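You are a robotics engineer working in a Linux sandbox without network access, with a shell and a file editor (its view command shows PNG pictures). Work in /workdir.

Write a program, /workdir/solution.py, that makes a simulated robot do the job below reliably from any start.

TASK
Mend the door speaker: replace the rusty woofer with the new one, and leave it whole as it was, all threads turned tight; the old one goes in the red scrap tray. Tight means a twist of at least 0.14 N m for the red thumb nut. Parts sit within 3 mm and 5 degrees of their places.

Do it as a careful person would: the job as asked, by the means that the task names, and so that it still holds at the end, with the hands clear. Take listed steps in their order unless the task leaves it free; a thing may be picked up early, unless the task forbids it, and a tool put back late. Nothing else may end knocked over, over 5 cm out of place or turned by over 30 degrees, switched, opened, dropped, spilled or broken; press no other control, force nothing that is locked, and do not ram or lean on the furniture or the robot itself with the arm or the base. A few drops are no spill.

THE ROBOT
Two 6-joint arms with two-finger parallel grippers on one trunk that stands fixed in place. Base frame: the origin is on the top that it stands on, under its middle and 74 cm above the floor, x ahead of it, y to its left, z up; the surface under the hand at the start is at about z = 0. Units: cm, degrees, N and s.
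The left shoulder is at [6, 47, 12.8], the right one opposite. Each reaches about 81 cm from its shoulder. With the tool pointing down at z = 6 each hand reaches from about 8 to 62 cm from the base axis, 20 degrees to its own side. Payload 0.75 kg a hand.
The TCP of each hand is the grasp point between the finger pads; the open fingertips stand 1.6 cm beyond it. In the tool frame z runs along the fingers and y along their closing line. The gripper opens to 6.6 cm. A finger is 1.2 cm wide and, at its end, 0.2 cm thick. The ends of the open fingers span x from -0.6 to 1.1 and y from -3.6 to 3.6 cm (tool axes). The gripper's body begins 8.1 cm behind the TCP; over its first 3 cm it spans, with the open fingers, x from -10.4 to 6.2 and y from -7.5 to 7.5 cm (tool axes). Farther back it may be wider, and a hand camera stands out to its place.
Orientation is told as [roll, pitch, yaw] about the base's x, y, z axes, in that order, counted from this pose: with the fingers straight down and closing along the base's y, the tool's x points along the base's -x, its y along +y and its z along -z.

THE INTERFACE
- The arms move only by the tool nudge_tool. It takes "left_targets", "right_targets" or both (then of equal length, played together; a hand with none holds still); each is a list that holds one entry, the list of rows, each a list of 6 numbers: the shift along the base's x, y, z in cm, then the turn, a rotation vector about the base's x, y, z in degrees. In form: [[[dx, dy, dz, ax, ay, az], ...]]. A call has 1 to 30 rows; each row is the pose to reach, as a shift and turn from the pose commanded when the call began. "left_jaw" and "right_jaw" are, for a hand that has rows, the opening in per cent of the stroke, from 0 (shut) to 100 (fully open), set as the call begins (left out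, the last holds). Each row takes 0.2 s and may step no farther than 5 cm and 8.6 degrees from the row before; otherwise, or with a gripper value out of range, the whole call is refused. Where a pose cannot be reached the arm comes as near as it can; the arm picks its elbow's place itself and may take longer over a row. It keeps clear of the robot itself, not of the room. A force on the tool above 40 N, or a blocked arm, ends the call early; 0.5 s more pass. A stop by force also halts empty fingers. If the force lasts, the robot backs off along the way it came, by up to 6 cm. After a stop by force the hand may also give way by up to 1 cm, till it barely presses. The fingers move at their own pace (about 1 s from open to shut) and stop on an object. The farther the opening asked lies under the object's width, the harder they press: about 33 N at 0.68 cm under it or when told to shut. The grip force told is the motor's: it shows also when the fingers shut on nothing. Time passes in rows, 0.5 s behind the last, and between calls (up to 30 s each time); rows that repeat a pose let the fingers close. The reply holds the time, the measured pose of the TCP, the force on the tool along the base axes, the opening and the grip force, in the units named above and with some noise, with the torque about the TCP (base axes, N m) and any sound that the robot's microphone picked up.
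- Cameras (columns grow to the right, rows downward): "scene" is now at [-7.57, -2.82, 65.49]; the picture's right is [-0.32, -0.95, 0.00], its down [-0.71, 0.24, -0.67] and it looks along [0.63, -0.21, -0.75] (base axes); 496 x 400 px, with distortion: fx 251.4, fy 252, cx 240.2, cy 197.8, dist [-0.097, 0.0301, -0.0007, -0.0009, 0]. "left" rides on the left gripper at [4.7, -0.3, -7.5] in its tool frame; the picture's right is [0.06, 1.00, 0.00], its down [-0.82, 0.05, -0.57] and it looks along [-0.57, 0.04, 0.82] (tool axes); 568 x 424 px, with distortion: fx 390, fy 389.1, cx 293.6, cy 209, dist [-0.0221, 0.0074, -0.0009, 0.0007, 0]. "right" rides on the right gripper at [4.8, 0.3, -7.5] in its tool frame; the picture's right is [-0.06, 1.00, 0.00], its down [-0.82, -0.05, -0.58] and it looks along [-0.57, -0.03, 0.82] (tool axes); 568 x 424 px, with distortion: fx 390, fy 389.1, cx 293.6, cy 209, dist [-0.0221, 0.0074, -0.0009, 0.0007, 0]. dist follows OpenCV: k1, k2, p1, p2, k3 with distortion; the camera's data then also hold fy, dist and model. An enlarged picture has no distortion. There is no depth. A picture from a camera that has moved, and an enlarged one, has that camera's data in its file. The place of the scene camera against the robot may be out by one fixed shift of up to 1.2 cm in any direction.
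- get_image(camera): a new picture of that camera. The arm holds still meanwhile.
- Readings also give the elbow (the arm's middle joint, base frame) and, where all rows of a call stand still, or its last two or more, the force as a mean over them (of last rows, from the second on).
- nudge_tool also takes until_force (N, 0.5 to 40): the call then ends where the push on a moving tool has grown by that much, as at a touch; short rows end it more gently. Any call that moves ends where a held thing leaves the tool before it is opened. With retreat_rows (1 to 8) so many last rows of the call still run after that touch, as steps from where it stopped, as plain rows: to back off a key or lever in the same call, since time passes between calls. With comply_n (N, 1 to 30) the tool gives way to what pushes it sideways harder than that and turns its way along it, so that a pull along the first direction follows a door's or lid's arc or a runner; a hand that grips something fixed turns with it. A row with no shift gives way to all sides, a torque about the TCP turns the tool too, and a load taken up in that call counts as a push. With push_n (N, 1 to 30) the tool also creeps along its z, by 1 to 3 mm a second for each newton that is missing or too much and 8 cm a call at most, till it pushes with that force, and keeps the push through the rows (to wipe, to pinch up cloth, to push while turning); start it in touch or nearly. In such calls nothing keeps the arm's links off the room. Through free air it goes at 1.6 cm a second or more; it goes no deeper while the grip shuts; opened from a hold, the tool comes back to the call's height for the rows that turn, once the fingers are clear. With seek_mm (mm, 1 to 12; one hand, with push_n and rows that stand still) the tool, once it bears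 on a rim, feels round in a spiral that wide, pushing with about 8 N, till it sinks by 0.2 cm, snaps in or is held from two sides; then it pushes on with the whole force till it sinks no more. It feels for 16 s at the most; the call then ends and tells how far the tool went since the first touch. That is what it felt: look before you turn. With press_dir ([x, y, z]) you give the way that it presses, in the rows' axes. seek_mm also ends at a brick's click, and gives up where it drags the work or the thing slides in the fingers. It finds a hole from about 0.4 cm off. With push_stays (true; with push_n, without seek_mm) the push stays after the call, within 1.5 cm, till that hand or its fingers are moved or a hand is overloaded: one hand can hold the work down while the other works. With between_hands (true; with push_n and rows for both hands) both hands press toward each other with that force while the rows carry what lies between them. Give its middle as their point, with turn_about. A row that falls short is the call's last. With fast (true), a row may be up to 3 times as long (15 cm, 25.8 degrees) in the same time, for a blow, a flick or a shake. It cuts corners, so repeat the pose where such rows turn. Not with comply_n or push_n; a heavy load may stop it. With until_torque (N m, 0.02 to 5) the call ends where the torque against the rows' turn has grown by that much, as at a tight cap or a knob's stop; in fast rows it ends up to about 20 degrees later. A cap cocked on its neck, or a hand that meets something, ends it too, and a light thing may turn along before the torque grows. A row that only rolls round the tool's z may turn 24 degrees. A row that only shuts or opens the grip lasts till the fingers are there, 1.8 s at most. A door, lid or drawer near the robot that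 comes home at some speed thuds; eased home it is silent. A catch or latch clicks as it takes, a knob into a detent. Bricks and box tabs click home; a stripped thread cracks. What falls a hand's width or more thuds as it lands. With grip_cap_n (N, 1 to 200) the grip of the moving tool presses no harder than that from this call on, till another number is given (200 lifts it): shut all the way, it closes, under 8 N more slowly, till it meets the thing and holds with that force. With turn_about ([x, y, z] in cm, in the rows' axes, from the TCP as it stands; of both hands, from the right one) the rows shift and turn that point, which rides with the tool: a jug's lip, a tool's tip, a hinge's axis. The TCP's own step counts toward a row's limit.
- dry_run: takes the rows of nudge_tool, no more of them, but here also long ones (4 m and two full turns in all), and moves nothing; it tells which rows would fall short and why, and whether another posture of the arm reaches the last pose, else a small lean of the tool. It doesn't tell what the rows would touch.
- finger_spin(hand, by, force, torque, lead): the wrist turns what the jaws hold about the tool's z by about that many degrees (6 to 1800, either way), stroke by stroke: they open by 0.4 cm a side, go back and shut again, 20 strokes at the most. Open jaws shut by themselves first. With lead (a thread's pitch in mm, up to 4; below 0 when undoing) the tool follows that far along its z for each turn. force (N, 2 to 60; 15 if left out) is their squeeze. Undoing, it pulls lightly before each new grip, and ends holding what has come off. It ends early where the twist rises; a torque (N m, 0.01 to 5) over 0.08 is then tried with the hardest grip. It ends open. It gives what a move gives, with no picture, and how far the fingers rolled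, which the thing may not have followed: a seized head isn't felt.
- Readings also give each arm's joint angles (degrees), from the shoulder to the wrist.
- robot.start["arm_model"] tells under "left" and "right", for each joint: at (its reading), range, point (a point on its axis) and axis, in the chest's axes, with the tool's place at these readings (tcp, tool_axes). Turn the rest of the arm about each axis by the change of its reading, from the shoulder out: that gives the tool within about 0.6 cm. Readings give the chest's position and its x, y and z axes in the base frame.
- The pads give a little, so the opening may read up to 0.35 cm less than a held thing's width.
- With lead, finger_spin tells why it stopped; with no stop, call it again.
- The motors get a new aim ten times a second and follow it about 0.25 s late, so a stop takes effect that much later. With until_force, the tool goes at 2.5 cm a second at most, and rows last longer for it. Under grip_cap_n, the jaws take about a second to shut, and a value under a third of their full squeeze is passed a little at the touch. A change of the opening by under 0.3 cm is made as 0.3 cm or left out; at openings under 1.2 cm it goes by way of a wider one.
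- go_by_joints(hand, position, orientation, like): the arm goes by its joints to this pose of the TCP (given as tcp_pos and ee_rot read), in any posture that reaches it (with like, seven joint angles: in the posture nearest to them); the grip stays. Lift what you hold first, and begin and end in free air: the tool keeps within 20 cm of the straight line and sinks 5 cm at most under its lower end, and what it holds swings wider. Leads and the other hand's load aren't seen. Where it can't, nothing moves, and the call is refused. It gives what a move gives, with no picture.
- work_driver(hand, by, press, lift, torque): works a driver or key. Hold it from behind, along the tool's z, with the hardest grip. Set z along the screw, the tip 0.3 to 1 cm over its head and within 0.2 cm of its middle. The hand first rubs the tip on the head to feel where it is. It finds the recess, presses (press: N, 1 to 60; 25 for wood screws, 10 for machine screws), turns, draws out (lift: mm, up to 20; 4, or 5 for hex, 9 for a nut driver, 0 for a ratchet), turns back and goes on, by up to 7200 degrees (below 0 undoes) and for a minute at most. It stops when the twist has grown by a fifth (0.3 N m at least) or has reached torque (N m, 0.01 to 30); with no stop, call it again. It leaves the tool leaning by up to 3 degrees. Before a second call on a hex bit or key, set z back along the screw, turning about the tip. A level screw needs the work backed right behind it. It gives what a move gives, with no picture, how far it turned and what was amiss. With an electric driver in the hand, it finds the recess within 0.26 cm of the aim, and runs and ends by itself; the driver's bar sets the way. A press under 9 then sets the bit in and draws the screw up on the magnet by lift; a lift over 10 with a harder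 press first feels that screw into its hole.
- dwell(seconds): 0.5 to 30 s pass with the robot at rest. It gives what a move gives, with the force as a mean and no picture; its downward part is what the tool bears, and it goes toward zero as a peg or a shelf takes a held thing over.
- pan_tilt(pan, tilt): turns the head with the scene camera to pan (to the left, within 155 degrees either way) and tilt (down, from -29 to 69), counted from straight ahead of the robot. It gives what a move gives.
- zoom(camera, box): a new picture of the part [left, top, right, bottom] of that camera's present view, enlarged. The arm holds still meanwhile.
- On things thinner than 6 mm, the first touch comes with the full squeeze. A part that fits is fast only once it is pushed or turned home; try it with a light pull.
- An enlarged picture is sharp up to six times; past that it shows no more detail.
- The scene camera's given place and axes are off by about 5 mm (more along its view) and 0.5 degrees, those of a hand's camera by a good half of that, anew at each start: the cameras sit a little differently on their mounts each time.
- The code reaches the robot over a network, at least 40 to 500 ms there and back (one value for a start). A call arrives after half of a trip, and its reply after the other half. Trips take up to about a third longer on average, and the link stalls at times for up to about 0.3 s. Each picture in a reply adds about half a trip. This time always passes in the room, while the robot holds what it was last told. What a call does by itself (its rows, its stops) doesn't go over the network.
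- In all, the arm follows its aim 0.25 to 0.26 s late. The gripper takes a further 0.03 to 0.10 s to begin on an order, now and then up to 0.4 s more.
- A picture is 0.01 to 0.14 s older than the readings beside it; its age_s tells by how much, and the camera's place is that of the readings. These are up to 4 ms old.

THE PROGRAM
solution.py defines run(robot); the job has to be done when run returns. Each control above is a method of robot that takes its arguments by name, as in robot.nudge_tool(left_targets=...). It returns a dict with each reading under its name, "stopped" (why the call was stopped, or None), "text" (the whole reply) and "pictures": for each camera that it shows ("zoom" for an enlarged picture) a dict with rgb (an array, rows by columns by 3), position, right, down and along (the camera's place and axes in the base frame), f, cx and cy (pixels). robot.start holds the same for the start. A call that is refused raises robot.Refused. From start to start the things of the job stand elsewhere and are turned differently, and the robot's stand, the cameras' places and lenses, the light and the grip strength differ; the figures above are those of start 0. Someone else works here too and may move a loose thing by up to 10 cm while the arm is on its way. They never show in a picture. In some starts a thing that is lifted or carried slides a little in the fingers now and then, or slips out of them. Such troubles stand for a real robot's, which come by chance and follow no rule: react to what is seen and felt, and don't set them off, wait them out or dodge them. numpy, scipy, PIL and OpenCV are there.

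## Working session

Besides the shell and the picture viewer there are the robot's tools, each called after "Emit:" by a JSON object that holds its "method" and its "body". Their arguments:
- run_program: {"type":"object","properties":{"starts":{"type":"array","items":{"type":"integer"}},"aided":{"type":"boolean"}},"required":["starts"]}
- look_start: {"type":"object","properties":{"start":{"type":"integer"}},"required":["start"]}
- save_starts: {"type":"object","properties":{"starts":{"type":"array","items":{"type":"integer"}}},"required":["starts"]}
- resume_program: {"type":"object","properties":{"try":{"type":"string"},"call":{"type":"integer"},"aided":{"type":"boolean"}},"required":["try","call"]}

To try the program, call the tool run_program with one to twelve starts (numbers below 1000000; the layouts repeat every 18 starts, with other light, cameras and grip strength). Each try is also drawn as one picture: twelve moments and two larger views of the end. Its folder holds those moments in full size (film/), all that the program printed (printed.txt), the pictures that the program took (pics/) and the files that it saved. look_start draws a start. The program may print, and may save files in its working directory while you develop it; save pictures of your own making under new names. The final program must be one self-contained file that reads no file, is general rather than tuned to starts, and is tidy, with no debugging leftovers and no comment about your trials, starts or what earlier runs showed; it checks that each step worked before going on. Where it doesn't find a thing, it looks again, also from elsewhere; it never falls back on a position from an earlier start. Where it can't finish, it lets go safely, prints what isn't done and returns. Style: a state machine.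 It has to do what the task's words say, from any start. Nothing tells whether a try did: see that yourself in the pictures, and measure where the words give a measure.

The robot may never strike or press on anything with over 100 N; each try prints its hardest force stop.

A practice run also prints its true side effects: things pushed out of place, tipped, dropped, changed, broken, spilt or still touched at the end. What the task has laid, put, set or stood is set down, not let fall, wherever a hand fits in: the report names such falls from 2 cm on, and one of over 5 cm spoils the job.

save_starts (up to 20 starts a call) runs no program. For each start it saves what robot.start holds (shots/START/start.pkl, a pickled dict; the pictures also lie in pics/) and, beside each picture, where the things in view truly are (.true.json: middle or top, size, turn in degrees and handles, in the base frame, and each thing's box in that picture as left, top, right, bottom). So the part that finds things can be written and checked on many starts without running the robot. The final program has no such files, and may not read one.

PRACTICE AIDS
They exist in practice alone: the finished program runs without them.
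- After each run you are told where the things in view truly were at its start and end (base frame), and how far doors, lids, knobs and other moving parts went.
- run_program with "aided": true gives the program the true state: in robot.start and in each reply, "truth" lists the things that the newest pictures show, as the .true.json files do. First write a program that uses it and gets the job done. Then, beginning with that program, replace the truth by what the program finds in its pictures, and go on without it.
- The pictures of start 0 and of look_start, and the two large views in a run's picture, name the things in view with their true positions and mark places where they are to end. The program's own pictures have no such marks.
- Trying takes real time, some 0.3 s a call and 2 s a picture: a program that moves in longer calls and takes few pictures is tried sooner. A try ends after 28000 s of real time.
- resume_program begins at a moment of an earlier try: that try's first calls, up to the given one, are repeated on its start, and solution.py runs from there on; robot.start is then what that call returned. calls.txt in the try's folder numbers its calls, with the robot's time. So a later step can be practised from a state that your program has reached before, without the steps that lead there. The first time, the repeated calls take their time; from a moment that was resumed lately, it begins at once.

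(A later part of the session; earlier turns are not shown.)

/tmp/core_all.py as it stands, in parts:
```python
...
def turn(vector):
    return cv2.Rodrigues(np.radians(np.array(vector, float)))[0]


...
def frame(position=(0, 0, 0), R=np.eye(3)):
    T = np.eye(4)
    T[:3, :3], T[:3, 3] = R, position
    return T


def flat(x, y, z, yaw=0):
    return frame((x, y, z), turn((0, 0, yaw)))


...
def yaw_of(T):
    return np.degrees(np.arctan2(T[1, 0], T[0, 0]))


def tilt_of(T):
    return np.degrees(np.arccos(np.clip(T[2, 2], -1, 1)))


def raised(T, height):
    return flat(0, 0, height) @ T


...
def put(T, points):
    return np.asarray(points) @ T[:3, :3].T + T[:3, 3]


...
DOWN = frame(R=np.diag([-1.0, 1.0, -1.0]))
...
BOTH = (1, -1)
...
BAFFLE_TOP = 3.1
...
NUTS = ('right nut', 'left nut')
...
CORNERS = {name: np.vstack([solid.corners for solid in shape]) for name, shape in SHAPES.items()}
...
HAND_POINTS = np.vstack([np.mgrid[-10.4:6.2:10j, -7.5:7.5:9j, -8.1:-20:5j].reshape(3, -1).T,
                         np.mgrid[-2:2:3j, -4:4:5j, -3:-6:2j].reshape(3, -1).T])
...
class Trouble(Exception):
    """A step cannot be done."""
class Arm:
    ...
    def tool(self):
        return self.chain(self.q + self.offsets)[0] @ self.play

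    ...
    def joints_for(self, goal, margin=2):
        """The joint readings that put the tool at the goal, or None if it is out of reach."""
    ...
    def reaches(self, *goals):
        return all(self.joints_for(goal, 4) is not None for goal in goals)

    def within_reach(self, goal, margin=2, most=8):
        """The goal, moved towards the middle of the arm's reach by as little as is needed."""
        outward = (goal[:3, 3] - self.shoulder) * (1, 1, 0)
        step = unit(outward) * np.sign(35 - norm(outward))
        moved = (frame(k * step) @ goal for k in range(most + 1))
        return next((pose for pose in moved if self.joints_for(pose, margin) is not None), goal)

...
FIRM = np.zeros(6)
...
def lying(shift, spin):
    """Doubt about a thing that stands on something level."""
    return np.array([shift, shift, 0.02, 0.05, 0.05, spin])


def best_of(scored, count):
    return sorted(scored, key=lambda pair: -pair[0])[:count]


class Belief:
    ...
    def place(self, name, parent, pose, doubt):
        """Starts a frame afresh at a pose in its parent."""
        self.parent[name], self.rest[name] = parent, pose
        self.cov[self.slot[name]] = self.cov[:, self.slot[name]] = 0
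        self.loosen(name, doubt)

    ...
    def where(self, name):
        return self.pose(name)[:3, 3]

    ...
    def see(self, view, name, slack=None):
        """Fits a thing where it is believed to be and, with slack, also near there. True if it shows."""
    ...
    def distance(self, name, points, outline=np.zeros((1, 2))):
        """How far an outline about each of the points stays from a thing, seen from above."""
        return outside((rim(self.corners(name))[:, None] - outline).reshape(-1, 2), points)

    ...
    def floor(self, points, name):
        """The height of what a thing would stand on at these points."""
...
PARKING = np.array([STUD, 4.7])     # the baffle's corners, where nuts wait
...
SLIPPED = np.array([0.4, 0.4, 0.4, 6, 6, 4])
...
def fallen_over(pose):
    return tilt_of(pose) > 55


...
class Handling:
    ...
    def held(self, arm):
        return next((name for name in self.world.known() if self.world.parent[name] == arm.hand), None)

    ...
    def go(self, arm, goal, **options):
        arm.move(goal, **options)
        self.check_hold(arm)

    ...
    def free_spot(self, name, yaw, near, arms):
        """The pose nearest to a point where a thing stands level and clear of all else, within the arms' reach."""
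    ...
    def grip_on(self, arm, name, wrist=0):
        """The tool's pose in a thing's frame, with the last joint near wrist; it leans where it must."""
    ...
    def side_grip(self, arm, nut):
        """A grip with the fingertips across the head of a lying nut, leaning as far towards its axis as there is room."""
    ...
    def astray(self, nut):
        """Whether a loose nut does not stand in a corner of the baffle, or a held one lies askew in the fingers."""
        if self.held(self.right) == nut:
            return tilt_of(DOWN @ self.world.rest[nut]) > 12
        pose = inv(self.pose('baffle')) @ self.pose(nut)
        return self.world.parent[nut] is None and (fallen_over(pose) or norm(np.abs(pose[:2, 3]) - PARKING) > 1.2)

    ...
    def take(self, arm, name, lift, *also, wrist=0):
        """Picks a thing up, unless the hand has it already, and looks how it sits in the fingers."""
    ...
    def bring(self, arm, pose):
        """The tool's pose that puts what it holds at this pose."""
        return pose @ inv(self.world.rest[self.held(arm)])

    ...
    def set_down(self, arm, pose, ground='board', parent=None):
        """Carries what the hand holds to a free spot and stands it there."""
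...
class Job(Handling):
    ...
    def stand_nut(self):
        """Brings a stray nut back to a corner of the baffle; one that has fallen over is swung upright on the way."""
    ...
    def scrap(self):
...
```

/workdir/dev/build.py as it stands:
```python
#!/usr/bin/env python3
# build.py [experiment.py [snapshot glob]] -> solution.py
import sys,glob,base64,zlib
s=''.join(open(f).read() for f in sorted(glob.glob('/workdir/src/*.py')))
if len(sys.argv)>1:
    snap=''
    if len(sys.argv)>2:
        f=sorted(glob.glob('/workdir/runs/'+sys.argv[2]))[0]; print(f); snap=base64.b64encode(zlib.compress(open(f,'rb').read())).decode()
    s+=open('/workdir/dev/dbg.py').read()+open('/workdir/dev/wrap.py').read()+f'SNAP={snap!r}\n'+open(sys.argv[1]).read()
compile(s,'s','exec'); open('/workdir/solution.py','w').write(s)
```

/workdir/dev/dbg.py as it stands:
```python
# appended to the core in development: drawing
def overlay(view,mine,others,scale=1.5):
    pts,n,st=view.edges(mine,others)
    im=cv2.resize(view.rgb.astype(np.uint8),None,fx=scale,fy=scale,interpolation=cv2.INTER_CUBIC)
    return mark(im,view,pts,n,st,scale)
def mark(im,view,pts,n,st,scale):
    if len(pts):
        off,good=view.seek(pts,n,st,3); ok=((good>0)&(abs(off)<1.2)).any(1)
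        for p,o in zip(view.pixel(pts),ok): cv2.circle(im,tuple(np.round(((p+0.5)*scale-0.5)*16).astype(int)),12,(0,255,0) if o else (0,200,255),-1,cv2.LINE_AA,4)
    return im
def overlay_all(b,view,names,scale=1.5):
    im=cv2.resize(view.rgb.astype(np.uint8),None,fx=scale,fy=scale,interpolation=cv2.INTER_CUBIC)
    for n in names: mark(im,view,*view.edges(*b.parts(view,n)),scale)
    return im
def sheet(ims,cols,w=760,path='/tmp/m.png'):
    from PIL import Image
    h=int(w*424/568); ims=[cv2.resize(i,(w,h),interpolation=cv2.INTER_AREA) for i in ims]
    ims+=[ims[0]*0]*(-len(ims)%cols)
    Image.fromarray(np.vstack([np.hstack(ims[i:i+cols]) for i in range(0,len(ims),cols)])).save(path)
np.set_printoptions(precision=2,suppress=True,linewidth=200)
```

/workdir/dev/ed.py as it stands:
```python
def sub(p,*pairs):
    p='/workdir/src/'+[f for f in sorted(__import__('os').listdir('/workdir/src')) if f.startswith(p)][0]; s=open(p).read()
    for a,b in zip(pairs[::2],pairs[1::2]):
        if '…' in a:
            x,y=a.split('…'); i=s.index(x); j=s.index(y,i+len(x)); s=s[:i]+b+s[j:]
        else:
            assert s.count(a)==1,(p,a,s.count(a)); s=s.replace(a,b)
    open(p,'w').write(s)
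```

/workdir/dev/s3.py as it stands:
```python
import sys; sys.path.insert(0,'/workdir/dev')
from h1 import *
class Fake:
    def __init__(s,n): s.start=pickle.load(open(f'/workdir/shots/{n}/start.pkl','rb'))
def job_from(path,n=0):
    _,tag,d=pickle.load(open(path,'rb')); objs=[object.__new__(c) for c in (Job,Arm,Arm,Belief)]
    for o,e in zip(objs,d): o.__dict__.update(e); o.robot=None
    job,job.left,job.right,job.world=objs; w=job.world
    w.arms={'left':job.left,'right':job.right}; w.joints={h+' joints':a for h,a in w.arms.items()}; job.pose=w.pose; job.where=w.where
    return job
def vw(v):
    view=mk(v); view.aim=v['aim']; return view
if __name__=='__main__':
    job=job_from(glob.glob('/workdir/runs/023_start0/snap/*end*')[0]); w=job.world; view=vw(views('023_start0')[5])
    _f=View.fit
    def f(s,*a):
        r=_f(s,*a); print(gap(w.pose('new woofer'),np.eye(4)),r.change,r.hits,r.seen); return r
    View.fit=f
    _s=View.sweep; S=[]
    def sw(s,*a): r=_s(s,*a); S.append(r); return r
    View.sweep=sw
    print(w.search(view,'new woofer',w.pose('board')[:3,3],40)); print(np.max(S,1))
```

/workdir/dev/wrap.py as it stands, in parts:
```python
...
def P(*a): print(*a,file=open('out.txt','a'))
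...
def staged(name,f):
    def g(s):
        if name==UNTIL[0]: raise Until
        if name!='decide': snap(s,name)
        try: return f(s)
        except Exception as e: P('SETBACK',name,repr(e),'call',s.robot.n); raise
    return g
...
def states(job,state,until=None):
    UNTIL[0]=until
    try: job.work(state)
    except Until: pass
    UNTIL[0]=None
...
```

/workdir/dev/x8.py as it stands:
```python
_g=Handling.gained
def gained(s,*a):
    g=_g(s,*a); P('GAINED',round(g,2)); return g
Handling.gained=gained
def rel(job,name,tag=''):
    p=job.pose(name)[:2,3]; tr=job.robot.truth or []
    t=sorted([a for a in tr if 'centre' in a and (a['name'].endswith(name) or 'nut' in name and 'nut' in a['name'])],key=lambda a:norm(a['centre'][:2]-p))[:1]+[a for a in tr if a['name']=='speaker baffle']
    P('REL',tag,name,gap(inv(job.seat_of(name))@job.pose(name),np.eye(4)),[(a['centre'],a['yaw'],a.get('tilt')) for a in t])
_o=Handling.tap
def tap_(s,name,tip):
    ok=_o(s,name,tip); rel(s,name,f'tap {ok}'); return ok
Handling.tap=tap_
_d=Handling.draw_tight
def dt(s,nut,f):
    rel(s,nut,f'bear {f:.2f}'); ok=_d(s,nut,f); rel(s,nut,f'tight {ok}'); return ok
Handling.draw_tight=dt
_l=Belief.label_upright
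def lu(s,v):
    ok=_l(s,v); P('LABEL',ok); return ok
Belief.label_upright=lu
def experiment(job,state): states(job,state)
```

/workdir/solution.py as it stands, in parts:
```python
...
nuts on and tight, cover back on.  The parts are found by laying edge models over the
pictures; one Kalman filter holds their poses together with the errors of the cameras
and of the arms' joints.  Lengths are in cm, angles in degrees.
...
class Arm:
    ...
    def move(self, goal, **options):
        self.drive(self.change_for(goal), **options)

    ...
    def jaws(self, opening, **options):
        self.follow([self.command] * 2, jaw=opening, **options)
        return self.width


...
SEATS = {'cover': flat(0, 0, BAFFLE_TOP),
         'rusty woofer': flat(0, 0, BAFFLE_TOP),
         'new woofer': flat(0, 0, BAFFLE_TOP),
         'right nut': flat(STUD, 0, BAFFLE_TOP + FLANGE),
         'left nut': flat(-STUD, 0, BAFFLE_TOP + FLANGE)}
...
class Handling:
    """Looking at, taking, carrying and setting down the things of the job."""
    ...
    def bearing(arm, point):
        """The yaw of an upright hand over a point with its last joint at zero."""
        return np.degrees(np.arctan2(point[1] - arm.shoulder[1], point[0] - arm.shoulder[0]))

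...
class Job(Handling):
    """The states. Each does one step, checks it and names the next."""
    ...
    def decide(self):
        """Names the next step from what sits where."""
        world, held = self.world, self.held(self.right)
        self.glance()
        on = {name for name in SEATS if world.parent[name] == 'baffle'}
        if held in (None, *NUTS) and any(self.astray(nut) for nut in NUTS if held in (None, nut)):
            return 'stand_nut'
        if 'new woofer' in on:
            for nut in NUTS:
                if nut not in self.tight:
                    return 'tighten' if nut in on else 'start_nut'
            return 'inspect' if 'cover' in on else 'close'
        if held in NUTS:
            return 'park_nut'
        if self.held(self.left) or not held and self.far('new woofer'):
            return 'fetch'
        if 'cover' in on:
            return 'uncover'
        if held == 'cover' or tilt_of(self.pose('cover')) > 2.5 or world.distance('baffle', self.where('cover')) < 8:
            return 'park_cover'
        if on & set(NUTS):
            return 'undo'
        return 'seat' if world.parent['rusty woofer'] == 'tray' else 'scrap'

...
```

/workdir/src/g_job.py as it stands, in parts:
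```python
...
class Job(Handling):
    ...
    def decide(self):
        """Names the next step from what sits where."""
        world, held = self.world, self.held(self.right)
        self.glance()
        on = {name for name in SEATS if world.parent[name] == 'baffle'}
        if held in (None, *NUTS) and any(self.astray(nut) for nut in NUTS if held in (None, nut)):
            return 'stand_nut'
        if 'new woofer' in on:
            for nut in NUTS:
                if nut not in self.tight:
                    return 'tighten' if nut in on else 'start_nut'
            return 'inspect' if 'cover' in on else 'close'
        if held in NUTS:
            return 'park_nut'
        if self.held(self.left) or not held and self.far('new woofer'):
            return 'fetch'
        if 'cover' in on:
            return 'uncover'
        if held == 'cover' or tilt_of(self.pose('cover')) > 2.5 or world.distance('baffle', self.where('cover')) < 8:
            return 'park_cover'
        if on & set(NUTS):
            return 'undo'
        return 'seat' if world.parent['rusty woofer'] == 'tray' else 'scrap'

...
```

```bash
cd /workdir; python3 - <<'E'
import sys; sys.path.insert(0,'/workdir/dev')
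from ed import sub
sub('a',"""def aimed(start, end):""","""def pitched(angle):
    return frame(R=turn((0, angle, 0)))


def aimed(start, end):""")
sub('b',"""np.mgrid[-2:2:3j, -4:4:5j, -3:-6:2j].reshape(3, -1).T])""","""np.mgrid[0:0:1j, -2:2:3j, -1:-6:3j].reshape(3, -1).T])""")
sub('f',"""    def room(self, tool, load):…    def astray(self, nut):""",
'''    def roomiest(self, arm, nut, choices):
        """Of pairs (choice, the tool poses it needs), the first in reach that leaves the hand enough room."""
        rooms = [min(2, *(self.world.room(put(T, HAND_POINTS), nut) for T in tools)) for _, tools in choices]
        for room, (choice, tools) in best_of(zip(rooms, choices), len(choices)):
            if room > 0.2 and arm.reaches(*tools, *(raised(T, 5) for T in tools)):
                return choice
        raise Trouble(f'there is no room to handle the {nut}')

    def place_for(self, arm, nut):
        """A corner of the baffle to stand the held nut in or else, lying in the open, a pose for a better grip."""
        baffle, turns = self.pose('baffle'), [flat(0, 0, 0, yaw) for yaw in range(0, 360, 15)]
        clearing = self.free_spot(nut, 0, put(baffle, (-18, -6, 0)), (arm,))
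        upright = [baffle @ flat(*PARKING * (a, b), BAFFLE_TOP) @ T for a in BOTH for b in BOTH for T in turns]
        fallen = [raised(clearing @ T @ pitched(71), 0.58) for T in turns]
        return self.roomiest(arm, nut, [(pose, [self.bring(arm, pose)]) for pose in upright]
                             + [(pose, [self.bring(arm, pose), pose @ SIDE_GRIPS[0]]) for pose in fallen])

''',
"""            return self.side_grip(arm, name)
""","""            return self.roomiest(arm, name, [(tool, [pose @ tool]) for tool in SIDE_GRIPS])
""",
"""frame(R=turn((0, -lean, 0)))""","""pitched(-lean)""",
"""

def grip_for(name):""","""
SIDE_GRIPS = [flat(0, 0, 1.95) @ pitched(-angle) @ flat(0, 0, 0, yaw) @ DOWN @ flat(-0.38, 0, -1)
              for angle in (25, 35, 45, 55, 70, 90) for yaw in (180, 0)]      # across a lying nut's head


def grip_for(name):""",
"""        \"\"\"Opens the fingers on a thing that stands level near this pose, and draws the hand back.\"\"\"…        if parent:""",
"""        \"\"\"Opens the fingers on a thing that rests near this pose, and draws the hand back.\"\"\"
        name = self.held(arm)
        here = self.pose(name)
        rest = flat(*here[:2, 3], pose[2, 3], yaw_of(here)) @ pitched(tilt_of(pose) * fallen_over(pose))
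        self.world.place(name, None, rest, SLIPPED if fallen_over(pose) else lying(0.3, 2))
""")
sub('g',"""    def stand_nut(self):…    def scrap(self):""",'''    def stand_nut(self):
        """Brings a stray nut back to a corner of the baffle; one that has fallen over is swung upright in the air."""
        right = self.right
        nut = self.held(right) or next(filter(self.astray, NUTS))
        pose = self.pose(nut)
        if fallen_over(pose) and not self.held(right):
            heading = np.degrees(np.arctan2(pose[1, 2], pose[0, 2]))
            self.world.place(nut, None, flat(*pose[:3, 3], heading) @ pitched(tilt_of(pose)), SLIPPED)
        self.take(right, nut, 3)
        self.go(right, right.within_reach(raised(right.tool(), 9)))
        spot = self.place_for(right, nut)
        self.go(right, right.within_reach(self.bring(right, raised(spot, 13))))
        self.set_down(right, spot)
        self.go(right, right.within_reach(raised(right.tool(), 9)))
        return 'decide'

''')
E
cat > dev/s8.py <<'E'
# offline: feasibility of the righting for random lying nuts
import sys,time; sys.path.insert(0,'/workdir/dev')
from s3 import *
rng=np.random.default_rng(1); res=Counter(); rooms=[]; t0=time.time()
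for d in ('034_start62','034_start63','034_start65','034_start66','034_start67','034_start68'):
  for tag in ('start_nut','seat'):
    f=sorted(glob.glob(f'/workdir/runs/{d}/snap/*_{tag}.pkl'))[0]
    for k in range(int(sys.argv[1])):
        job=job_from(f); w=job.world; r=job.right; nut=NUTS[k%2]
        r.limits[4,0]=15
        r.q=r.joints_for(flat(27,-42,28.8)@DOWN)
        while True:
            p=w.where(nut)+(*rng.uniform(-11,11,2),0); tilt=rng.choice([70,70,92]); 
            z=w.floor(p[None],nut)[0]; T=flat(*p[:2],z+(0.58 if tilt==70 else 1.15),rng.uniform(0,360))@pitched(tilt)
            if norm(p-w.where(nut))<11 and w.room(put(T,CORNERS[nut])+(0,0,0.35),nut)>0 and abs(w.floor(put(T,[(0,0,2)]),nut)[0]-z)<0.1 and w.distance('tray',p)>1 and w.distance('cover',p)>1: break
        loc=put(inv(w.pose('baffle')),p).round(1)[:2]; steps=[]; room=lambda T:round(w.room(put(T,HAND_POINTS),nut),1)
        try:
          while fallen_over(T):
            if len(steps)>3: raise Trouble('loops')
            w.place(nut,None,T,FIRM)
            g=job.grip_on(r,nut); tool=T@g; r.q=r.joints_for(r.within_reach(raised(tool,12))); 
            if r.q is None: raise Trouble('no lift')
            w.place(nut,r.hand,inv(g),FIRM)
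            T=job.place_for(r,nut); t2=job.bring(r,T); steps.append((round(tilt_of(tool@DOWN)),room(tool),round(tilt_of(t2@DOWN)),room(t2)))
            r.q=r.joints_for(r.within_reach(raised(t2,13)))
            if r.q is None: raise Trouble('no via')
          res[len(steps),'ok']+=1
          if min(min(s[1],s[3]) for s in steps)<1.2: print('tight',d,tag,loc,tilt,np.array(steps).tolist())
        except Trouble as e: res[str(e)[:12]]+=1; print(d,tag,loc,z.round(1),tilt,'reach',round(norm((p-r.shoulder)[:2])),e,np.array(steps).tolist(),w.parent[nut])
print(res,time.time()-t0)
E
python3 dev/build.py; python3 dev/s8.py 12 | cut -c1-200 | tail -60
```

```text
034_start62 start_nut [11.9 -2.7] 0.5 70 reach 36 there is no room to handle the right nut [] None
034_start62 start_nut [-12.6   5.1] 0.5 92 reach 60 there is no room to handle the left nut [] None
034_start62 start_nut [13.5  1.9] 0.5 92 reach 38 there is no room to handle the right nut [] None
034_start62 start_nut [-14.4   9.8] 0.5 92 reach 64 there is no room to handle the left nut [] None
034_start62 start_nut [  0.7 -10.2] 0.5 92 reach 40 there is no room to handle the right nut [] None
tight 034_start62 start_nut [15.3 -6.5] 70 [[15.0, 1.1, 16.0, 2.9], [46.0, 2.9, 25.0, 2.3]]
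tight 034_start62 start_nut [-12.    2.3] 70 [[35.0, 1.1, 35.0, 2.3]]
034_start62 start_nut [-12.9  -0.4] 0.5 70 reach 57 there is no room to handle the left nut [] None
034_start62 seat [-7.6 10.8] 0.5 92 reach 59 there is no room to handle the left nut [] None
034_start63 start_nut [ 0.6 -9.5] 1.2 92 reach 36 there is no room to handle the right nut [] None
tight 034_start63 start_nut [-2.2 -9.7] 70 [[35.0, 1.0, 35.0, 2.3]]
034_start63 seat [ 2.2 -9.6] 1.2 92 reach 34 there is no room to handle the right nut [] None
tight 034_start65 start_nut [12.9  3.1] 70 [[15.0, 0.7, 16.0, 3.2], [46.0, 2.9, 25.0, 2.3]]
034_start65 seat [12.5 -7.3] 1.2 70 reach 28 there is no room to handle the right nut [] None
tight 034_start65 seat [  1. -11.] 92 [[2.0, 0.6, 19.0, 1.5], [26.0, 3.1, 45.0, 2.4]]
tight 034_start66 start_nut [12.2 -7.6] 70 [[15.0, 1.0, 55.0, 2.0]]
tight 034_start66 start_nut [12.3  1.4] 92 [[2.0, 0.5, 19.0, 3.2], [46.0, 2.9, 25.0, 2.4]]
034_start66 start_nut [  0.8 -10.7] 1.2 92 reach 33 there is no room to handle the right nut [] None
tight 034_start66 start_nut [ 1.5 -8.7] 70 [[25.0, 0.8, 45.0, 2.4]]
tight 034_start66 start_nut [12.5  2.4] 70 [[15.0, 0.7, 16.0, 3.2], [46.0, 2.9, 25.0, 2.4]]
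tight 034_start66 seat [13.1 -6.9] 70 [[20.0, 0.5, 19.0, 1.8], [46.0, 2.6, 25.0, 2.7]]
tight 034_start66 seat [  2.5 -11. ] 92 [[2.0, 0.4, 19.0, 1.8], [46.0, 2.6, 25.0, 2.7]]
tight 034_start66 seat [-12.5   9.7] 70 [[0.0, 1.1, 1.0, 3.0], [46.0, 2.6, 25.0, 2.7]]
tight 034_start66 seat [13.5 -9.8] 92 [[2.0, 0.9, 19.0, 1.8], [46.0, 2.6, 25.0, 2.7]]
034_start67 start_nut [-13.3   1.1] 0.5 92 reach 58 there is no room to handle the left nut [] None
tight 034_start67 start_nut [ 3.6 -8.7] 92 [[22.0, 0.5, 70.0, 2.3]]
tight 034_start67 start_nut [11.2  2.6] 70 [[15.0, 0.9, 16.0, 3.0], [46.0, 2.9, 25.0, 2.3]]
034_start67 seat [-17.1   4.6] 0.5 70 reach 63 there is no room to handle the left nut [] None
tight 034_start67 seat [-14.    9.3] 70 [[15.0, 0.8, 55.0, 1.5]]
034_start68 start_nut [ 5.1 -8.2] 1.2 70 reach 30 there is no room to handle the right nut [] None
034_start68 start_nut [-12.1   2.6] 1.2 70 reach 50 there is no room to handle the left nut [] None
034_start68 start_nut [13.1  0.9] 1.2 92 reach 29 there is no room to handle the right nut [] None
tight 034_start68 seat [17.2 -7.1] 70 [[0.0, 0.6, 1.0, 3.0], [46.0, 2.6, 25.0, 2.7]]
tight 034_start68 seat [ 7.6 -8.7] 70 [[15.0, 0.8, 55.0, 2.0]]
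Counter({(1, 'ok'): 68, (2, 'ok'): 60, 'there is no ': 16}) 77.7219717502594
```

```bash
cd /workdir; cat dev/x8.py | sed '$d' > dev/x10.py; cat >> dev/x10.py <<'E'
# nuts tipped over on purpose, to practise the recovery
import zlib as _z
INJ=dict(rng=None)
def tip_over(s):
    r,w,rng=s.right,s.world,INJ['rng']; nut=s.held(r)
    home=flat(*put(s.pose('baffle'),(*PARKING*(1,-1)*np.sign(SEATS[nut][0,3]),BAFFLE_TOP)))
    s.go(r,raised(r.tool(),9)); yaw=yaw_of(s.pose(nut))-yaw_of(r.tool()@DOWN)
    for _ in range(3000):
        p=home[:3,3]+(*rng.uniform(-10,10,2),0); z=w.floor(p[None],nut)[0]
        if z<3 and rng.random()<0.8: continue
        T=flat(*p[:2],z+0.75,s.bearing(r,p)+rng.uniform(-150,150))@pitched(rng.choice([-38,-38,30,0]))@flat(0,0,0,yaw); tool=s.bring(r,T)
        if norm((p-home[:3,3])[:2])<10 and w.room(put(T,CORNERS[nut]),nut)>0.15 and w.room(put(tool,HAND_POINTS),nut)>2 and r.reaches(tool,raised(tool,12)) \
           and w.distance('tray',p)>3 and w.distance('cover',p)>3 and (z>3 or w.distance('baffle',p)>2.5) and norm((p-r.shoulder)[:2])<55: break
    P('INJECT',nut,put(inv(s.pose('baffle')),T[:3,3]),round(tilt_of(T)),'call',s.robot.n)
    s.go(r,raised(tool,12)); s.go(r,tool,speed=6); w.place(nut,None,home,lying(0.1,1)); r.jaws(3.4); r.move(raised(r.tool(),12),speed=8)
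    return 'decide'
Job.park_nut=staged('park_nut',tip_over)
_rec=Job.recover
def rec_(s):
    r=_rec(s); P('TRUTH',[(a['centre'],a.get('tilt')) for a in s.robot.truth or [] if 'nut' in a['name']]); return r
Job.recover=rec_
_ro=Handling.roomiest
def ro_(s,arm,nut,choices):
    c=_ro(s,arm,nut,choices); tools=next(t for a,t in choices if a is c)
    P('ROOM',[(T[:3,3].round(1).tolist(),round(tilt_of(T@DOWN)),round(float(s.world.room(put(T,HAND_POINTS),nut)),1)) for T in tools]); return c
Handling.roomiest=ro_
def experiment(job,state):
    INJ['rng']=np.random.default_rng(_z.crc32(job.robot.start['pictures']['scene']['rgb'].tobytes())); states(job,state)
E
python3 dev/build.py dev/x10.py
```

```text
(no output)
```

Emit:
{"method": "run_program", "body": {"starts": [72,73,74,75,76,77], "aided": true}}

```text
start 72: the program ran to its end; ended at 1159 s after 709 calls; force stops 0; side effects: none; picture: runs/036_start72/film.png
truly, at the start (base frame, cm): new woofer middle [35.9, 11.7, 3.6], turned -9.0 degrees; grey splash cover middle [33.8, -14.8, 8.1], turned -90.0 degrees; scrap top [37.8, -39.1, 1.6], turned -90.0 degrees; speaker baffle middle [33.8, -14.8, 3.5], turned -90.0 degrees; red scrap tray middle [37.8, -39.1, 2.6], turned -90.0 degrees; green work board middle [35.8, -14.8, 0.6], turned -90.0 degrees; green work shorts middle [33.2, 33.1, 3.4], its own corners (two of the hem, then the upper outer ends) [[32.2, 28.5, 0.1], [45.1, 29.4, 0.1], [45.0, 39.8, 0.5], [30.2, 42.4, 0.2]], the middle of its top edge [40.8, 35.1, 0.1], 18% lying open; speaker leaflet middle [63.2, -11.2, 13.3], turned -90.0 degrees
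truly, at the end (base frame, cm): new woofer middle [33.2, -16.5, 6.7], turned -90.0 degrees; grey splash cover middle [33.3, -16.4, 8.1], turned -90.0 degrees; rusty woofer middle [38.3, -39.2, 4.0], turned -91.0 degrees; scrap top [37.8, -39.1, 1.6], turned -90.0 degrees; green work shorts middle [33.2, 33.1, 3.4], its own corners (two of the hem, then the upper outer ends) [[32.2, 28.5, 0.1], [45.1, 29.4, 0.1], [45.0, 39.8, 0.5], [30.2, 42.4, 0.2]], the middle of its top edge [40.8, 35.1, 0.1], 18% lying open; red scrap tray middle [37.8, -39.1, 2.6], turned -90.0 degrees; speaker baffle middle [33.3, -16.4, 3.5], turned -90.0 degrees; green work board middle [35.8, -14.8, 0.6], turned -90.0 degrees
Setback in scrap: the right nut is not where it was
Setback in stand_nut: the right nut is not where it was
Setback in stand_nut: the right nut is not where it was
Setback in stand_nut: the right nut is not where it was
Setback in stand_nut: the right nut is not where it was
Setback in stand_nut: the left nut is not where it was
Setback in stand_nut: the left nut is not where it was
The speaker is mended.

start 73: the program ran to its end; ended at 692 s after 342 calls; force stops 0; side effects: none; picture: runs/036_start73/film.png
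truly, at the start (base frame, cm): new woofer middle [32.2, 9.3, 3.6], turned -44.0 degrees; grey splash cover middle [28.8, -14.8, 8.1], turned -90.0 degrees; scrap top [32.8, -39.1, 1.6], turned -90.0 degrees; green work shorts middle [28.2, 33.1, 3.4], its own corners (two of the hem, then the upper outer ends) [[27.2, 28.5, 0.1], [40.1, 29.4, 0.1], [40.0, 39.9, 0.5], [25.2, 42.4, 0.2]], the middle of its top edge [35.8, 35.1, 0.1], 18% lying open; red scrap tray middle [32.8, -39.1, 2.6], turned -90.0 degrees; speaker baffle middle [28.8, -14.8, 3.5], turned -90.0 degrees; green work board middle [30.8, -14.8, 0.6], turned -90.0 degrees
truly, at the end (base frame, cm): new woofer middle [23.3, 5.2, 3.6], turned 90.0 degrees; red thumb nut middle [31.3, -3.0, 2.5], turned -21.0 degrees; red thumb nut middle [13.6, 2.7, 1.0], turned 111.0 degrees; grey splash cover middle [8.8, -19.7, 3.8], turned 89.0 degrees; rusty woofer middle [33.1, -39.2, 4.0], turned -91.0 degrees; scrap top [32.8, -39.1, 1.6], turned -90.0 degrees; speaker baffle middle [28.6, -15.1, 3.5], turned -91.0 degrees; green work shorts middle [28.2, 33.1, 3.4], its own corners (two of the hem, then the upper outer ends) [[27.2, 28.5, 0.1], [40.1, 29.4, 0.1], [40.0, 39.9, 0.5], [25.2, 42.4, 0.2]], the middle of its top edge [35.8, 35.1, 0.1], 18% lying open; green work board middle [30.8, -14.8, 0.6], turned -90.0 degrees
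Setback in scrap: the right nut is not where it was
Setback in stand_nut: the right nut is not where it was
Setback in recover: row 1 steps farther than a row can; nothing moved
Setback in recover: the right arm does not follow
Setback in stand_nut: the right nut is not where it was
Setback in recover: the right arm does not follow
Setback in stand_nut: the right nut is not where it was
Setback in recover: row 1 steps farther than a row can; nothing moved
Setback in recover: row 1 steps farther than a row can; nothing moved
Setback in recover: row 1 steps farther than a row can; nothing moved
Setback in recover: row 1 steps farther than a row can; nothing moved
Not done: new woofer on the baffle, right nut tight, left nut tight, cover back on

start 74: the program ran to its end; ended at 872 s after 511 calls; force stops 2, the hardest at 60 N; side effects: none; picture: runs/036_start74/film.png
truly, at the start (base frame, cm): new woofer middle [37.7, 5.8, 3.6], turned 78.0 degrees; grey splash cover middle [33.8, -14.8, 8.1], turned -90.0 degrees; scrap top [37.8, -39.1, 1.6], turned -90.0 degrees; speaker baffle middle [33.8, -14.8, 3.5], turned -90.0 degrees; green work board middle [35.8, -14.8, 0.6], turned -90.0 degrees; red scrap tray middle [37.8, -39.1, 2.6], turned -90.0 degrees; green work shorts middle [33.2, 33.1, 3.4], its own corners (two of the hem, then the upper outer ends) [[32.2, 28.5, 0.1], [45.1, 29.4, 0.1], [45.0, 39.8, 0.5], [30.2, 42.4, 0.2]], the middle of its top edge [40.8, 35.1, 0.1], 18% lying open; speaker leaflet middle [62.8, -14.5, 13.3], turned -92.0 degrees
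truly, at the end (base frame, cm): new woofer middle [33.5, -15.1, 6.7], turned -92.0 degrees; red thumb nut middle [53.9, -11.6, 1.1], turned -175.0 degrees; red thumb nut middle [33.3, -21.9, 5.8], turned -104.0 degrees; grey splash cover middle [13.5, -20.9, 3.8], turned -91.0 degrees; rusty woofer middle [38.4, -39.3, 4.0], turned -91.0 degrees; scrap top [37.8, -39.1, 1.6], turned -90.0 degrees; green work shorts middle [33.2, 33.1, 3.4], its own corners (two of the hem, then the upper outer ends) [[32.2, 28.5, 0.1], [45.1, 29.4, 0.1], [45.0, 39.8, 0.5], [30.2, 42.4, 0.2]], the middle of its top edge [40.8, 35.1, 0.1], 18% lying open; red scrap tray middle [37.8, -39.1, 2.6], turned -90.0 degrees; speaker baffle middle [33.5, -15.1, 3.5], turned -92.0 degrees; green work board middle [35.8, -14.8, 0.6], turned -90.0 degrees
Setback in scrap: stopped in row 3 (right hand): the held thing left the tool; the commanded pose is now the measured one
Setback in scrap: the right nut is not where it was
Setback in start_nut: the left nut is not where it was
Setback in stand_nut: the left nut is not where it was
Setback in stand_nut: stopped in row 6 (right hand): the force on the tool passed its limit at 48 N (the readings are from after the stop); the commanded pose is now the measured one
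Setback in stand_nut: stopped in row 6 (right hand): the force on the tool passed its limit at 60 N (the readings are from after the stop); the commanded pose is now the measured one
Not done: left nut tight, cover back on

start 75: the program ran to its end; ended at 909 s after 571 calls; force stops 0; side effects: none; picture: runs/036_start75/film.png
truly, at the start (base frame, cm): new woofer middle [33.6, 11.7, 3.6], turned -26.0 degrees; grey splash cover middle [33.8, -14.8, 8.1], turned -90.0 degrees; scrap top [37.8, -39.1, 1.6], turned -90.0 degrees; red scrap tray middle [37.8, -39.1, 2.6], turned -90.0 degrees; green work shorts middle [33.2, 33.1, 3.4], its own corners (two of the hem, then the upper outer ends) [[32.2, 28.5, 0.1], [45.1, 29.4, 0.1], [45.0, 39.9, 0.5], [30.2, 42.4, 0.2]], the middle of its top edge [40.8, 35.1, 0.1], 18% lying open; speaker baffle middle [33.8, -14.8, 3.5], turned -90.0 degrees; green work board middle [35.8, -14.8, 0.6], turned -90.0 degrees; speaker leaflet middle [62.8, -13.8, 13.3], turned -90.0 degrees
truly, at the end (base frame, cm): new woofer middle [33.5, -15.1, 6.7], turned -92.0 degrees; red thumb nut middle [29.5, -2.8, 2.5], turned -33.0 degrees; red thumb nut middle [33.4, -21.9, 5.8], turned 68.0 degrees; grey splash cover middle [13.5, -20.9, 3.8], turned -90.0 degrees; rusty woofer middle [38.0, -39.2, 4.0], turned -90.0 degrees; scrap top [37.8, -39.1, 1.6], turned -90.0 degrees; green work shorts middle [33.2, 33.1, 3.4], its own corners (two of the hem, then the upper outer ends) [[32.2, 28.5, 0.1], [45.1, 29.4, 0.1], [45.0, 39.9, 0.5], [30.2, 42.4, 0.2]], the middle of its top edge [40.8, 35.1, 0.1], 18% lying open; red scrap tray middle [37.8, -39.1, 2.6], turned -90.0 degrees; speaker baffle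 middle [33.5, -15.1, 3.5], turned -92.0 degrees; green work board middle [35.8, -14.8, 0.6], turned -90.0 degrees
Setback in scrap: the right nut is not where it was
Setback in start_nut: the left nut is not where it was
Setback in stand_nut: the left nut is not where it was
Setback in stand_nut: the left nut is not where it was
Setback in stand_nut: the left nut is not where it was
Setback in stand_nut: the left nut is not where it was
Setback in stand_nut: the left nut is not where it was
Setback in stand_nut: the left nut is not where it was
Setback in stand_nut: the left nut is not where it was
Not done: left nut tight, cover back on

start 76: the program ran to its end; ended at 801 s after 354 calls; force stops 0; side effects: none; picture: runs/036_start76/film.png
truly, at the start (base frame, cm): new woofer middle [29.3, 11.8, 3.6], turned 80.0 degrees; grey splash cover middle [28.8, -14.8, 8.1], turned -90.0 degrees; scrap top [32.8, -39.1, 1.6], turned -90.0 degrees; speaker baffle middle [28.8, -14.8, 3.5], turned -90.0 degrees; green work board middle [30.8, -14.8, 0.6], turned -90.0 degrees; red scrap tray middle [32.8, -39.1, 2.6], turned -90.0 degrees; speaker leaflet middle [57.1, -11.4, 13.3], turned -88.0 degrees; green work shorts middle [28.2, 33.1, 3.4], its own corners (two of the hem, then the upper outer ends) [[27.2, 28.5, 0.1], [40.1, 29.4, 0.1], [40.0, 39.9, 0.5], [25.2, 42.4, 0.2]], the middle of its top edge [35.8, 35.1, 0.1], 18% lying open
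truly, at the end (base frame, cm): new woofer middle [23.4, 5.8, 3.6], turned 89.0 degrees; red thumb nut middle [41.4, -11.3, 2.3], turned 36.0 degrees; red thumb nut middle [17.6, -1.8, 2.2], turned -84.0 degrees; grey splash cover middle [8.6, -20.7, 3.8], turned -91.0 degrees; rusty woofer middle [32.9, -39.2, 4.0], turned -92.0 degrees; scrap top [32.8, -39.1, 1.6], turned -90.0 degrees; green work shorts middle [28.2, 33.1, 3.4], its own corners (two of the hem, then the upper outer ends) [[27.2, 28.5, 0.1], [40.1, 29.4, 0.1], [40.0, 39.9, 0.5], [25.2, 42.4, 0.2]], the middle of its top edge [35.8, 35.1, 0.1], 18% lying open; red scrap tray middle [32.8, -39.1, 2.6], turned -90.0 degrees; speaker baffle middle [28.7, -15.4, 3.5], turned -91.0 degrees; green work board middle [30.8, -14.8, 0.6], turned -90.0 degrees
Setback in scrap: the right nut is not where it was
Setback in stand_nut: the right nut is not where it was
Setback in stand_nut: the right nut is not where it was
Setback in stand_nut: the right nut is not where it was
Setback in stand_nut: the right nut is not where it was
Setback in stand_nut: the right nut is not where it was
Setback in stand_nut: the right nut is not where it was
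Setback in stand_nut: the right nut is not where it was
Not done: new woofer on the baffle, right nut tight, left nut tight, cover back on

start 77: the program ran to its end; ended at 969 s after 636 calls; force stops 0; side effects: none; picture: runs/036_start77/film.png
truly, at the start (base frame, cm): new woofer middle [28.2, 11.7, 3.6], turned 77.0 degrees; grey splash cover middle [28.8, -14.8, 8.1], turned -90.0 degrees; scrap top [32.8, -39.1, 1.6], turned -90.0 degrees; red scrap tray middle [32.8, -39.1, 2.6], turned -90.0 degrees; speaker baffle middle [28.8, -14.8, 3.5], turned -90.0 degrees; green work shorts middle [28.2, 33.1, 3.4], its own corners (two of the hem, then the upper outer ends) [[27.2, 28.5, 0.1], [40.1, 29.4, 0.1], [40.0, 39.9, 0.5], [25.2, 42.4, 0.2]], the middle of its top edge [35.8, 35.1, 0.1], 18% lying open; green work board middle [30.8, -14.8, 0.6], turned -90.0 degrees; speaker leaflet middle [57.2, -12.5, 13.3], turned -87.0 degrees
truly, at the end (base frame, cm): new woofer middle [28.7, -15.0, 6.7], turned -90.0 degrees; grey splash cover middle [28.6, -15.0, 8.1], turned -90.0 degrees; rusty woofer middle [33.2, -39.1, 4.0], turned -90.0 degrees; scrap top [32.8, -39.1, 1.6], turned -90.0 degrees; green work shorts middle [28.2, 33.1, 3.4], its own corners (two of the hem, then the upper outer ends) [[27.2, 28.5, 0.1], [40.1, 29.4, 0.1], [40.0, 39.9, 0.5], [25.2, 42.4, 0.2]], the middle of its top edge [35.8, 35.1, 0.1], 18% lying open; red scrap tray middle [32.8, -39.1, 2.6], turned -90.0 degrees; speaker baffle middle [28.6, -15.0, 3.5], turned -90.0 degrees; green work board middle [30.8, -14.8, 0.6], turned -90.0 degrees
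Setback in scrap: the right nut is not where it was
Setback in start_nut: the left nut is not where it was
The speaker is mended.
```

```bash
cd /workdir; cat > dev/nut.sh <<'E'
#!/bin/bash
# nut.sh RUNGLOB : what happened to tipped nuts
for d in /workdir/runs/$1; do echo "## $(basename $d)"; awk '/^=== /{st=$2} /^INJECT/{print} (st=="stand_nut"||st=="recover") && /^(ROOM|SEARCH.*nut|TRUTH|   see.*nut)/{print} /^SETBACK/{print}' $d/out.txt | sed -e 's/ d\[[^]]*\]//g' -e 's/  */ /g' -e "s/is not where it was//" | cut -c1-${W:-130} | head -${N:-40}; done
E
chmod +x dev/nut.sh; N=44 dev/nut.sh '036_start72'; N=22 dev/nut.sh '036_start7[36]'
```

```text
## 036_start72
INJECT right nut [ 7.24 -1.07 3.85] 0 call 162
INJECT left nut [-10.34 -4.32 3.86] 0 call 223
SETBACK scrap Lost('the right nut ') call 257
SEARCH 263 scene right nut True [ 30.81 -22.27 5.22 73.18 74.67 -42.09]
TRUTH [([29.3, -4.6, 5.6], 0), ([31.6, -23.1, 5.6], 43)]
ROOM [([31.4, -24.3, 5.9], 31, 1.8)]
 see 270 right right nut: NO 32/99 36/101 -> [ 30.81 -22.27 5.22 63.96 85.31 -52.62]
SETBACK stand_nut Lost('the right nut ') call 270
SEARCH 277 scene right nut True [ 30.69 -22.25 5.4 105.57 -22.29 41.62]
TRUTH [([29.3, -4.6, 5.6], 0), ([31.6, -23.1, 5.6], 43)]
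ROOM [([31.3, -24.3, 6.0], 34, 1.8)]
 see 284 right right nut: NO 28/96 35/94 -> [ 30.69 -22.25 5.4 64.55 88.6 -50.15]
SETBACK stand_nut Lost('the right nut ') call 284
SEARCH 291 scene right nut True [ 30.8 -22.3 5.22 104.74 -5.03 29.29]
TRUTH [([29.3, -4.6, 5.6], 0), ([31.6, -23.1, 5.6], 43)]
ROOM [([31.5, -24.3, 5.8], 33, 1.7)]
 see 298 right right nut: NO 35/101 35/102 -> [ 30.8 -22.3 5.22 63.85 87.67 -50.63]
SETBACK stand_nut Lost('the right nut ') call 298
SEARCH 305 scene right nut True [ 30.17 -24.02 4.24 -3.65 19.18 97.07]
TRUTH [([29.3, -4.6, 5.6], 0), ([31.6, -23.1, 5.6], 43)]
 see 311 right right nut: ok 50/85 51/85 -> [ 30.15 -24.02 4.26 -3.4 19.2 97.04]
 see 313 right right nut: ok 57/92 56/92 -> [ 30.15 -24.01 4.28 -3.4 19.01 97.06]
 see 321 right right nut: NO 27/67 27/61 -> right hand [ -0.01 0.07 2.47 0.09 0.12 -55.56]
 see 323 scene right nut: ok 8/14 -> right hand [ -0.05 0.09 2.46 0.07 0.15 -55.56]
ROOM [([37.5, -21.9, 6.8], 0, 2.8)]
 see 328 right right nut: NO 30/67 30/65 -> right hand [ -0.05 0.09 2.46 0.07 0.15 -55.56]
 see 330 scene right nut: NO 0/11 -> right hand [ -0.05 0.09 2.46 0.07 0.15 -55.56]
SETBACK stand_nut Lost('the right nut ') call 330
 see 332 right right nut: NO 29/61 29/61 -> right hand [ -0.05 0.09 2.46 0.07 0.15 -55.56]
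 see 334 scene right nut: NO 0/0 -> right hand [ -0.05 0.09 2.46 0.07 0.15 -55.56]
SEARCH 348 scene right nut True [ 25.66 -0.78 1.93 -81.35 -43.24 -137.59]
TRUTH [([29.6, -4.0, 2.2], 71), ([27.4, -0.1, 2.2], 71)]
ROOM [([27.0, 0.2, 3.7], 12, 3.3)]
 see 355 right right nut: ok 90/104 89/104 -> [ 25.97 -0.76 1.8 -22.3 68.32 31.08]
 see 360 right right nut: ok 89/102 89/102 -> [ 25.98 -0.75 1.78 -22.18 68.24 31.15]
 see 373 right right nut: ok 63/67 -> right hand [ -1.14 0. 2.31 -82.9 0.38 159.6 ]
ROOM [([38.7, -22.4, 6.6], 55, 1.3)]
 see 378 right right nut: ok 60/67 58/67 -> right hand [ -1.14 0. 2.3 -82.8 0.35 159.66]
 see 385 right right nut: ok 87/103 88/103 -> [ 37.28 -21.96 4.35 0. -0. 164.03]
 see 520 right left nut: NO 2/86 17/86 -> [37.84 -8.42 4.36 0. 0. 0. ]
SETBACK stand_nut Lost('the left nut ') call 520
SEARCH 526 scene left nut True [ 28.49 -5.12 2.26 -99.97 -17.14 -44.94]
TRUTH [([29.7, -4.0, 2.2], 71), ([33.3, -23.2, 5.8], 0)]
ROOM [([29.4, -2.8, 2.9], 8, 2.4)]
## 036_start73
INJECT right nut [-3.17 -5.25 3.82] 0 call 159
INJECT left nut [-9.85 4.54 3.84] 30 call 218
SETBACK scrap Lost('the right nut ') call 256
SEARCH 262 scene right nut True [ 23.34 -11.62 5.5 58.24 -82.37 -51.79]
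TRUTH [([31.3, -3.0, 2.5], 180), ([21.6, -11.3, 5.5], 99)]
ROOM [([21.3, -11.6, 6.4], 26, 2.1)]
 see 268 right right nut: ok 65/71 -> [ 23.31 -11.45 5.86 136.27 1.67 -116.49]
 see 270 right right nut: ok 96/104 -> [ 23.3 -11.44 5.89 135.93 1.67 -116.78]
 see 276 right right nut: ok 67/71 -> right hand [ -1.46 -0.01 1.54 103.14 0.34 -147.47]
ROOM [([13.7, 2.7, 2.1], 1, 2.6), ([13.0, 3.1, 2.2], 46, 2.9)]
 see 280 right right nut: ok 64/71 -> right hand [ -1.45 -0.01 1.54 103.07 0.33 -147.52]
 see 287 right right nut: ok 96/103 -> [ 14.97 1.93 0.77 -89.04 23.65 125.53]
ROOM [([13.0, 3.1, 2.4], 46, 3.1)]
 see 298 right right nut: NO 0/0 0/0 -> [ 14.97 1.93 0.77 -89.05 23.71 125.58]
SETBACK stand_nut Lost('the right nut ') call 298
SETBACK recover Refused('row 1 steps farther than a row can; nothing moved') call 300
SETBACK recover Trouble('the right arm does not follow') call 303
SEARCH 309 scene right nut True [ 14.84 1.9 0.76 -81.43 -7.27 94.11]
TRUTH [([31.3, -3.0, 2.5], 180), ([13.6, 2.7, 1.0], 71)]
ROOM [([12.8, 3.0, 2.4], 46, 3.1)]
 see 316 right right nut: NO 0/0 0/0 -> [ 14.84 1.9 0.76 -89.51 23.72 125.46]
SETBACK stand_nut Lost('the right nut ') call 316
## 036_start76
INJECT right nut [ 3.77 -5.35 3.87] 30 call 158
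INJECT left nut [-5.97 11.83 0.72] 30 call 219
SETBACK scrap Lost('the right nut ') call 254
SEARCH 260 scene right nut True [ 24.11 -19.74 6.21 73.63 51.82 -16.98]
TRUTH [([41.4, -11.3, 2.3], 90), ([24.1, -21.2, 5.4], 90)]
ROOM [([24.9, -21.5, 7.3], 20, 2.3)]
 see 264 right right nut: ok 97/101 -> [ 24.24 -19.5 6.23 51.07 79.79 -50.91]
 see 267 right right nut: ok 93/102 -> [ 24.25 -19.47 6.23 51.05 79.78 -50.98]
 see 272 right right nut: ok 67/72 -> right hand [ -1.38 -0.01 1.88 -102.96 -0.6 147.6 ]
ROOM [([18.0, -1.0, 4.6], 1, 3.2), ([17.4, -0.4, 4.3], 46, 2.7)]
 see 277 right right nut: ok 62/72 64/72 -> right hand [ -1.38 -0.01 1.88 -102.87 -0.53 147.63]
 see 284 right right nut: ok 88/102 88/102 -> [ 18.89 -2.08 2.6 -81.88 32.47 114.31]
ROOM [([17.2, -0.5, 4.2], 46, 2.6)]
 see 289 right right nut: NO 0/9 0/9 -> [ 18.89 -2.08 2.6 -81.87 32.87 114.69]
SETBACK stand_nut Lost('the right nut ') call 289
SEARCH 296 scene right nut True [ 18.66 -2.26 2.85 -80.26 10.53 91.39]
TRUTH [([41.4, -11.3, 2.3], 90), ([17.6, -1.8, 2.2], 71)]
ROOM [([17.0, -0.7, 4.5], 46, 2.9)]
 see 300 right right nut: NO 0/8 0/8 -> [ 18.66 -2.26 2.85 -81.64 32.94 114.61]
SETBACK stand_nut Lost('the right nut ') call 300
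SEARCH 306 scene right nut True [ 18.63 -2.26 2.9 -66.65 -28.5 39.46]
TRUTH [([41.4, -11.3, 2.3], 90), ([17.6, -1.8, 2.2], 71)]
```

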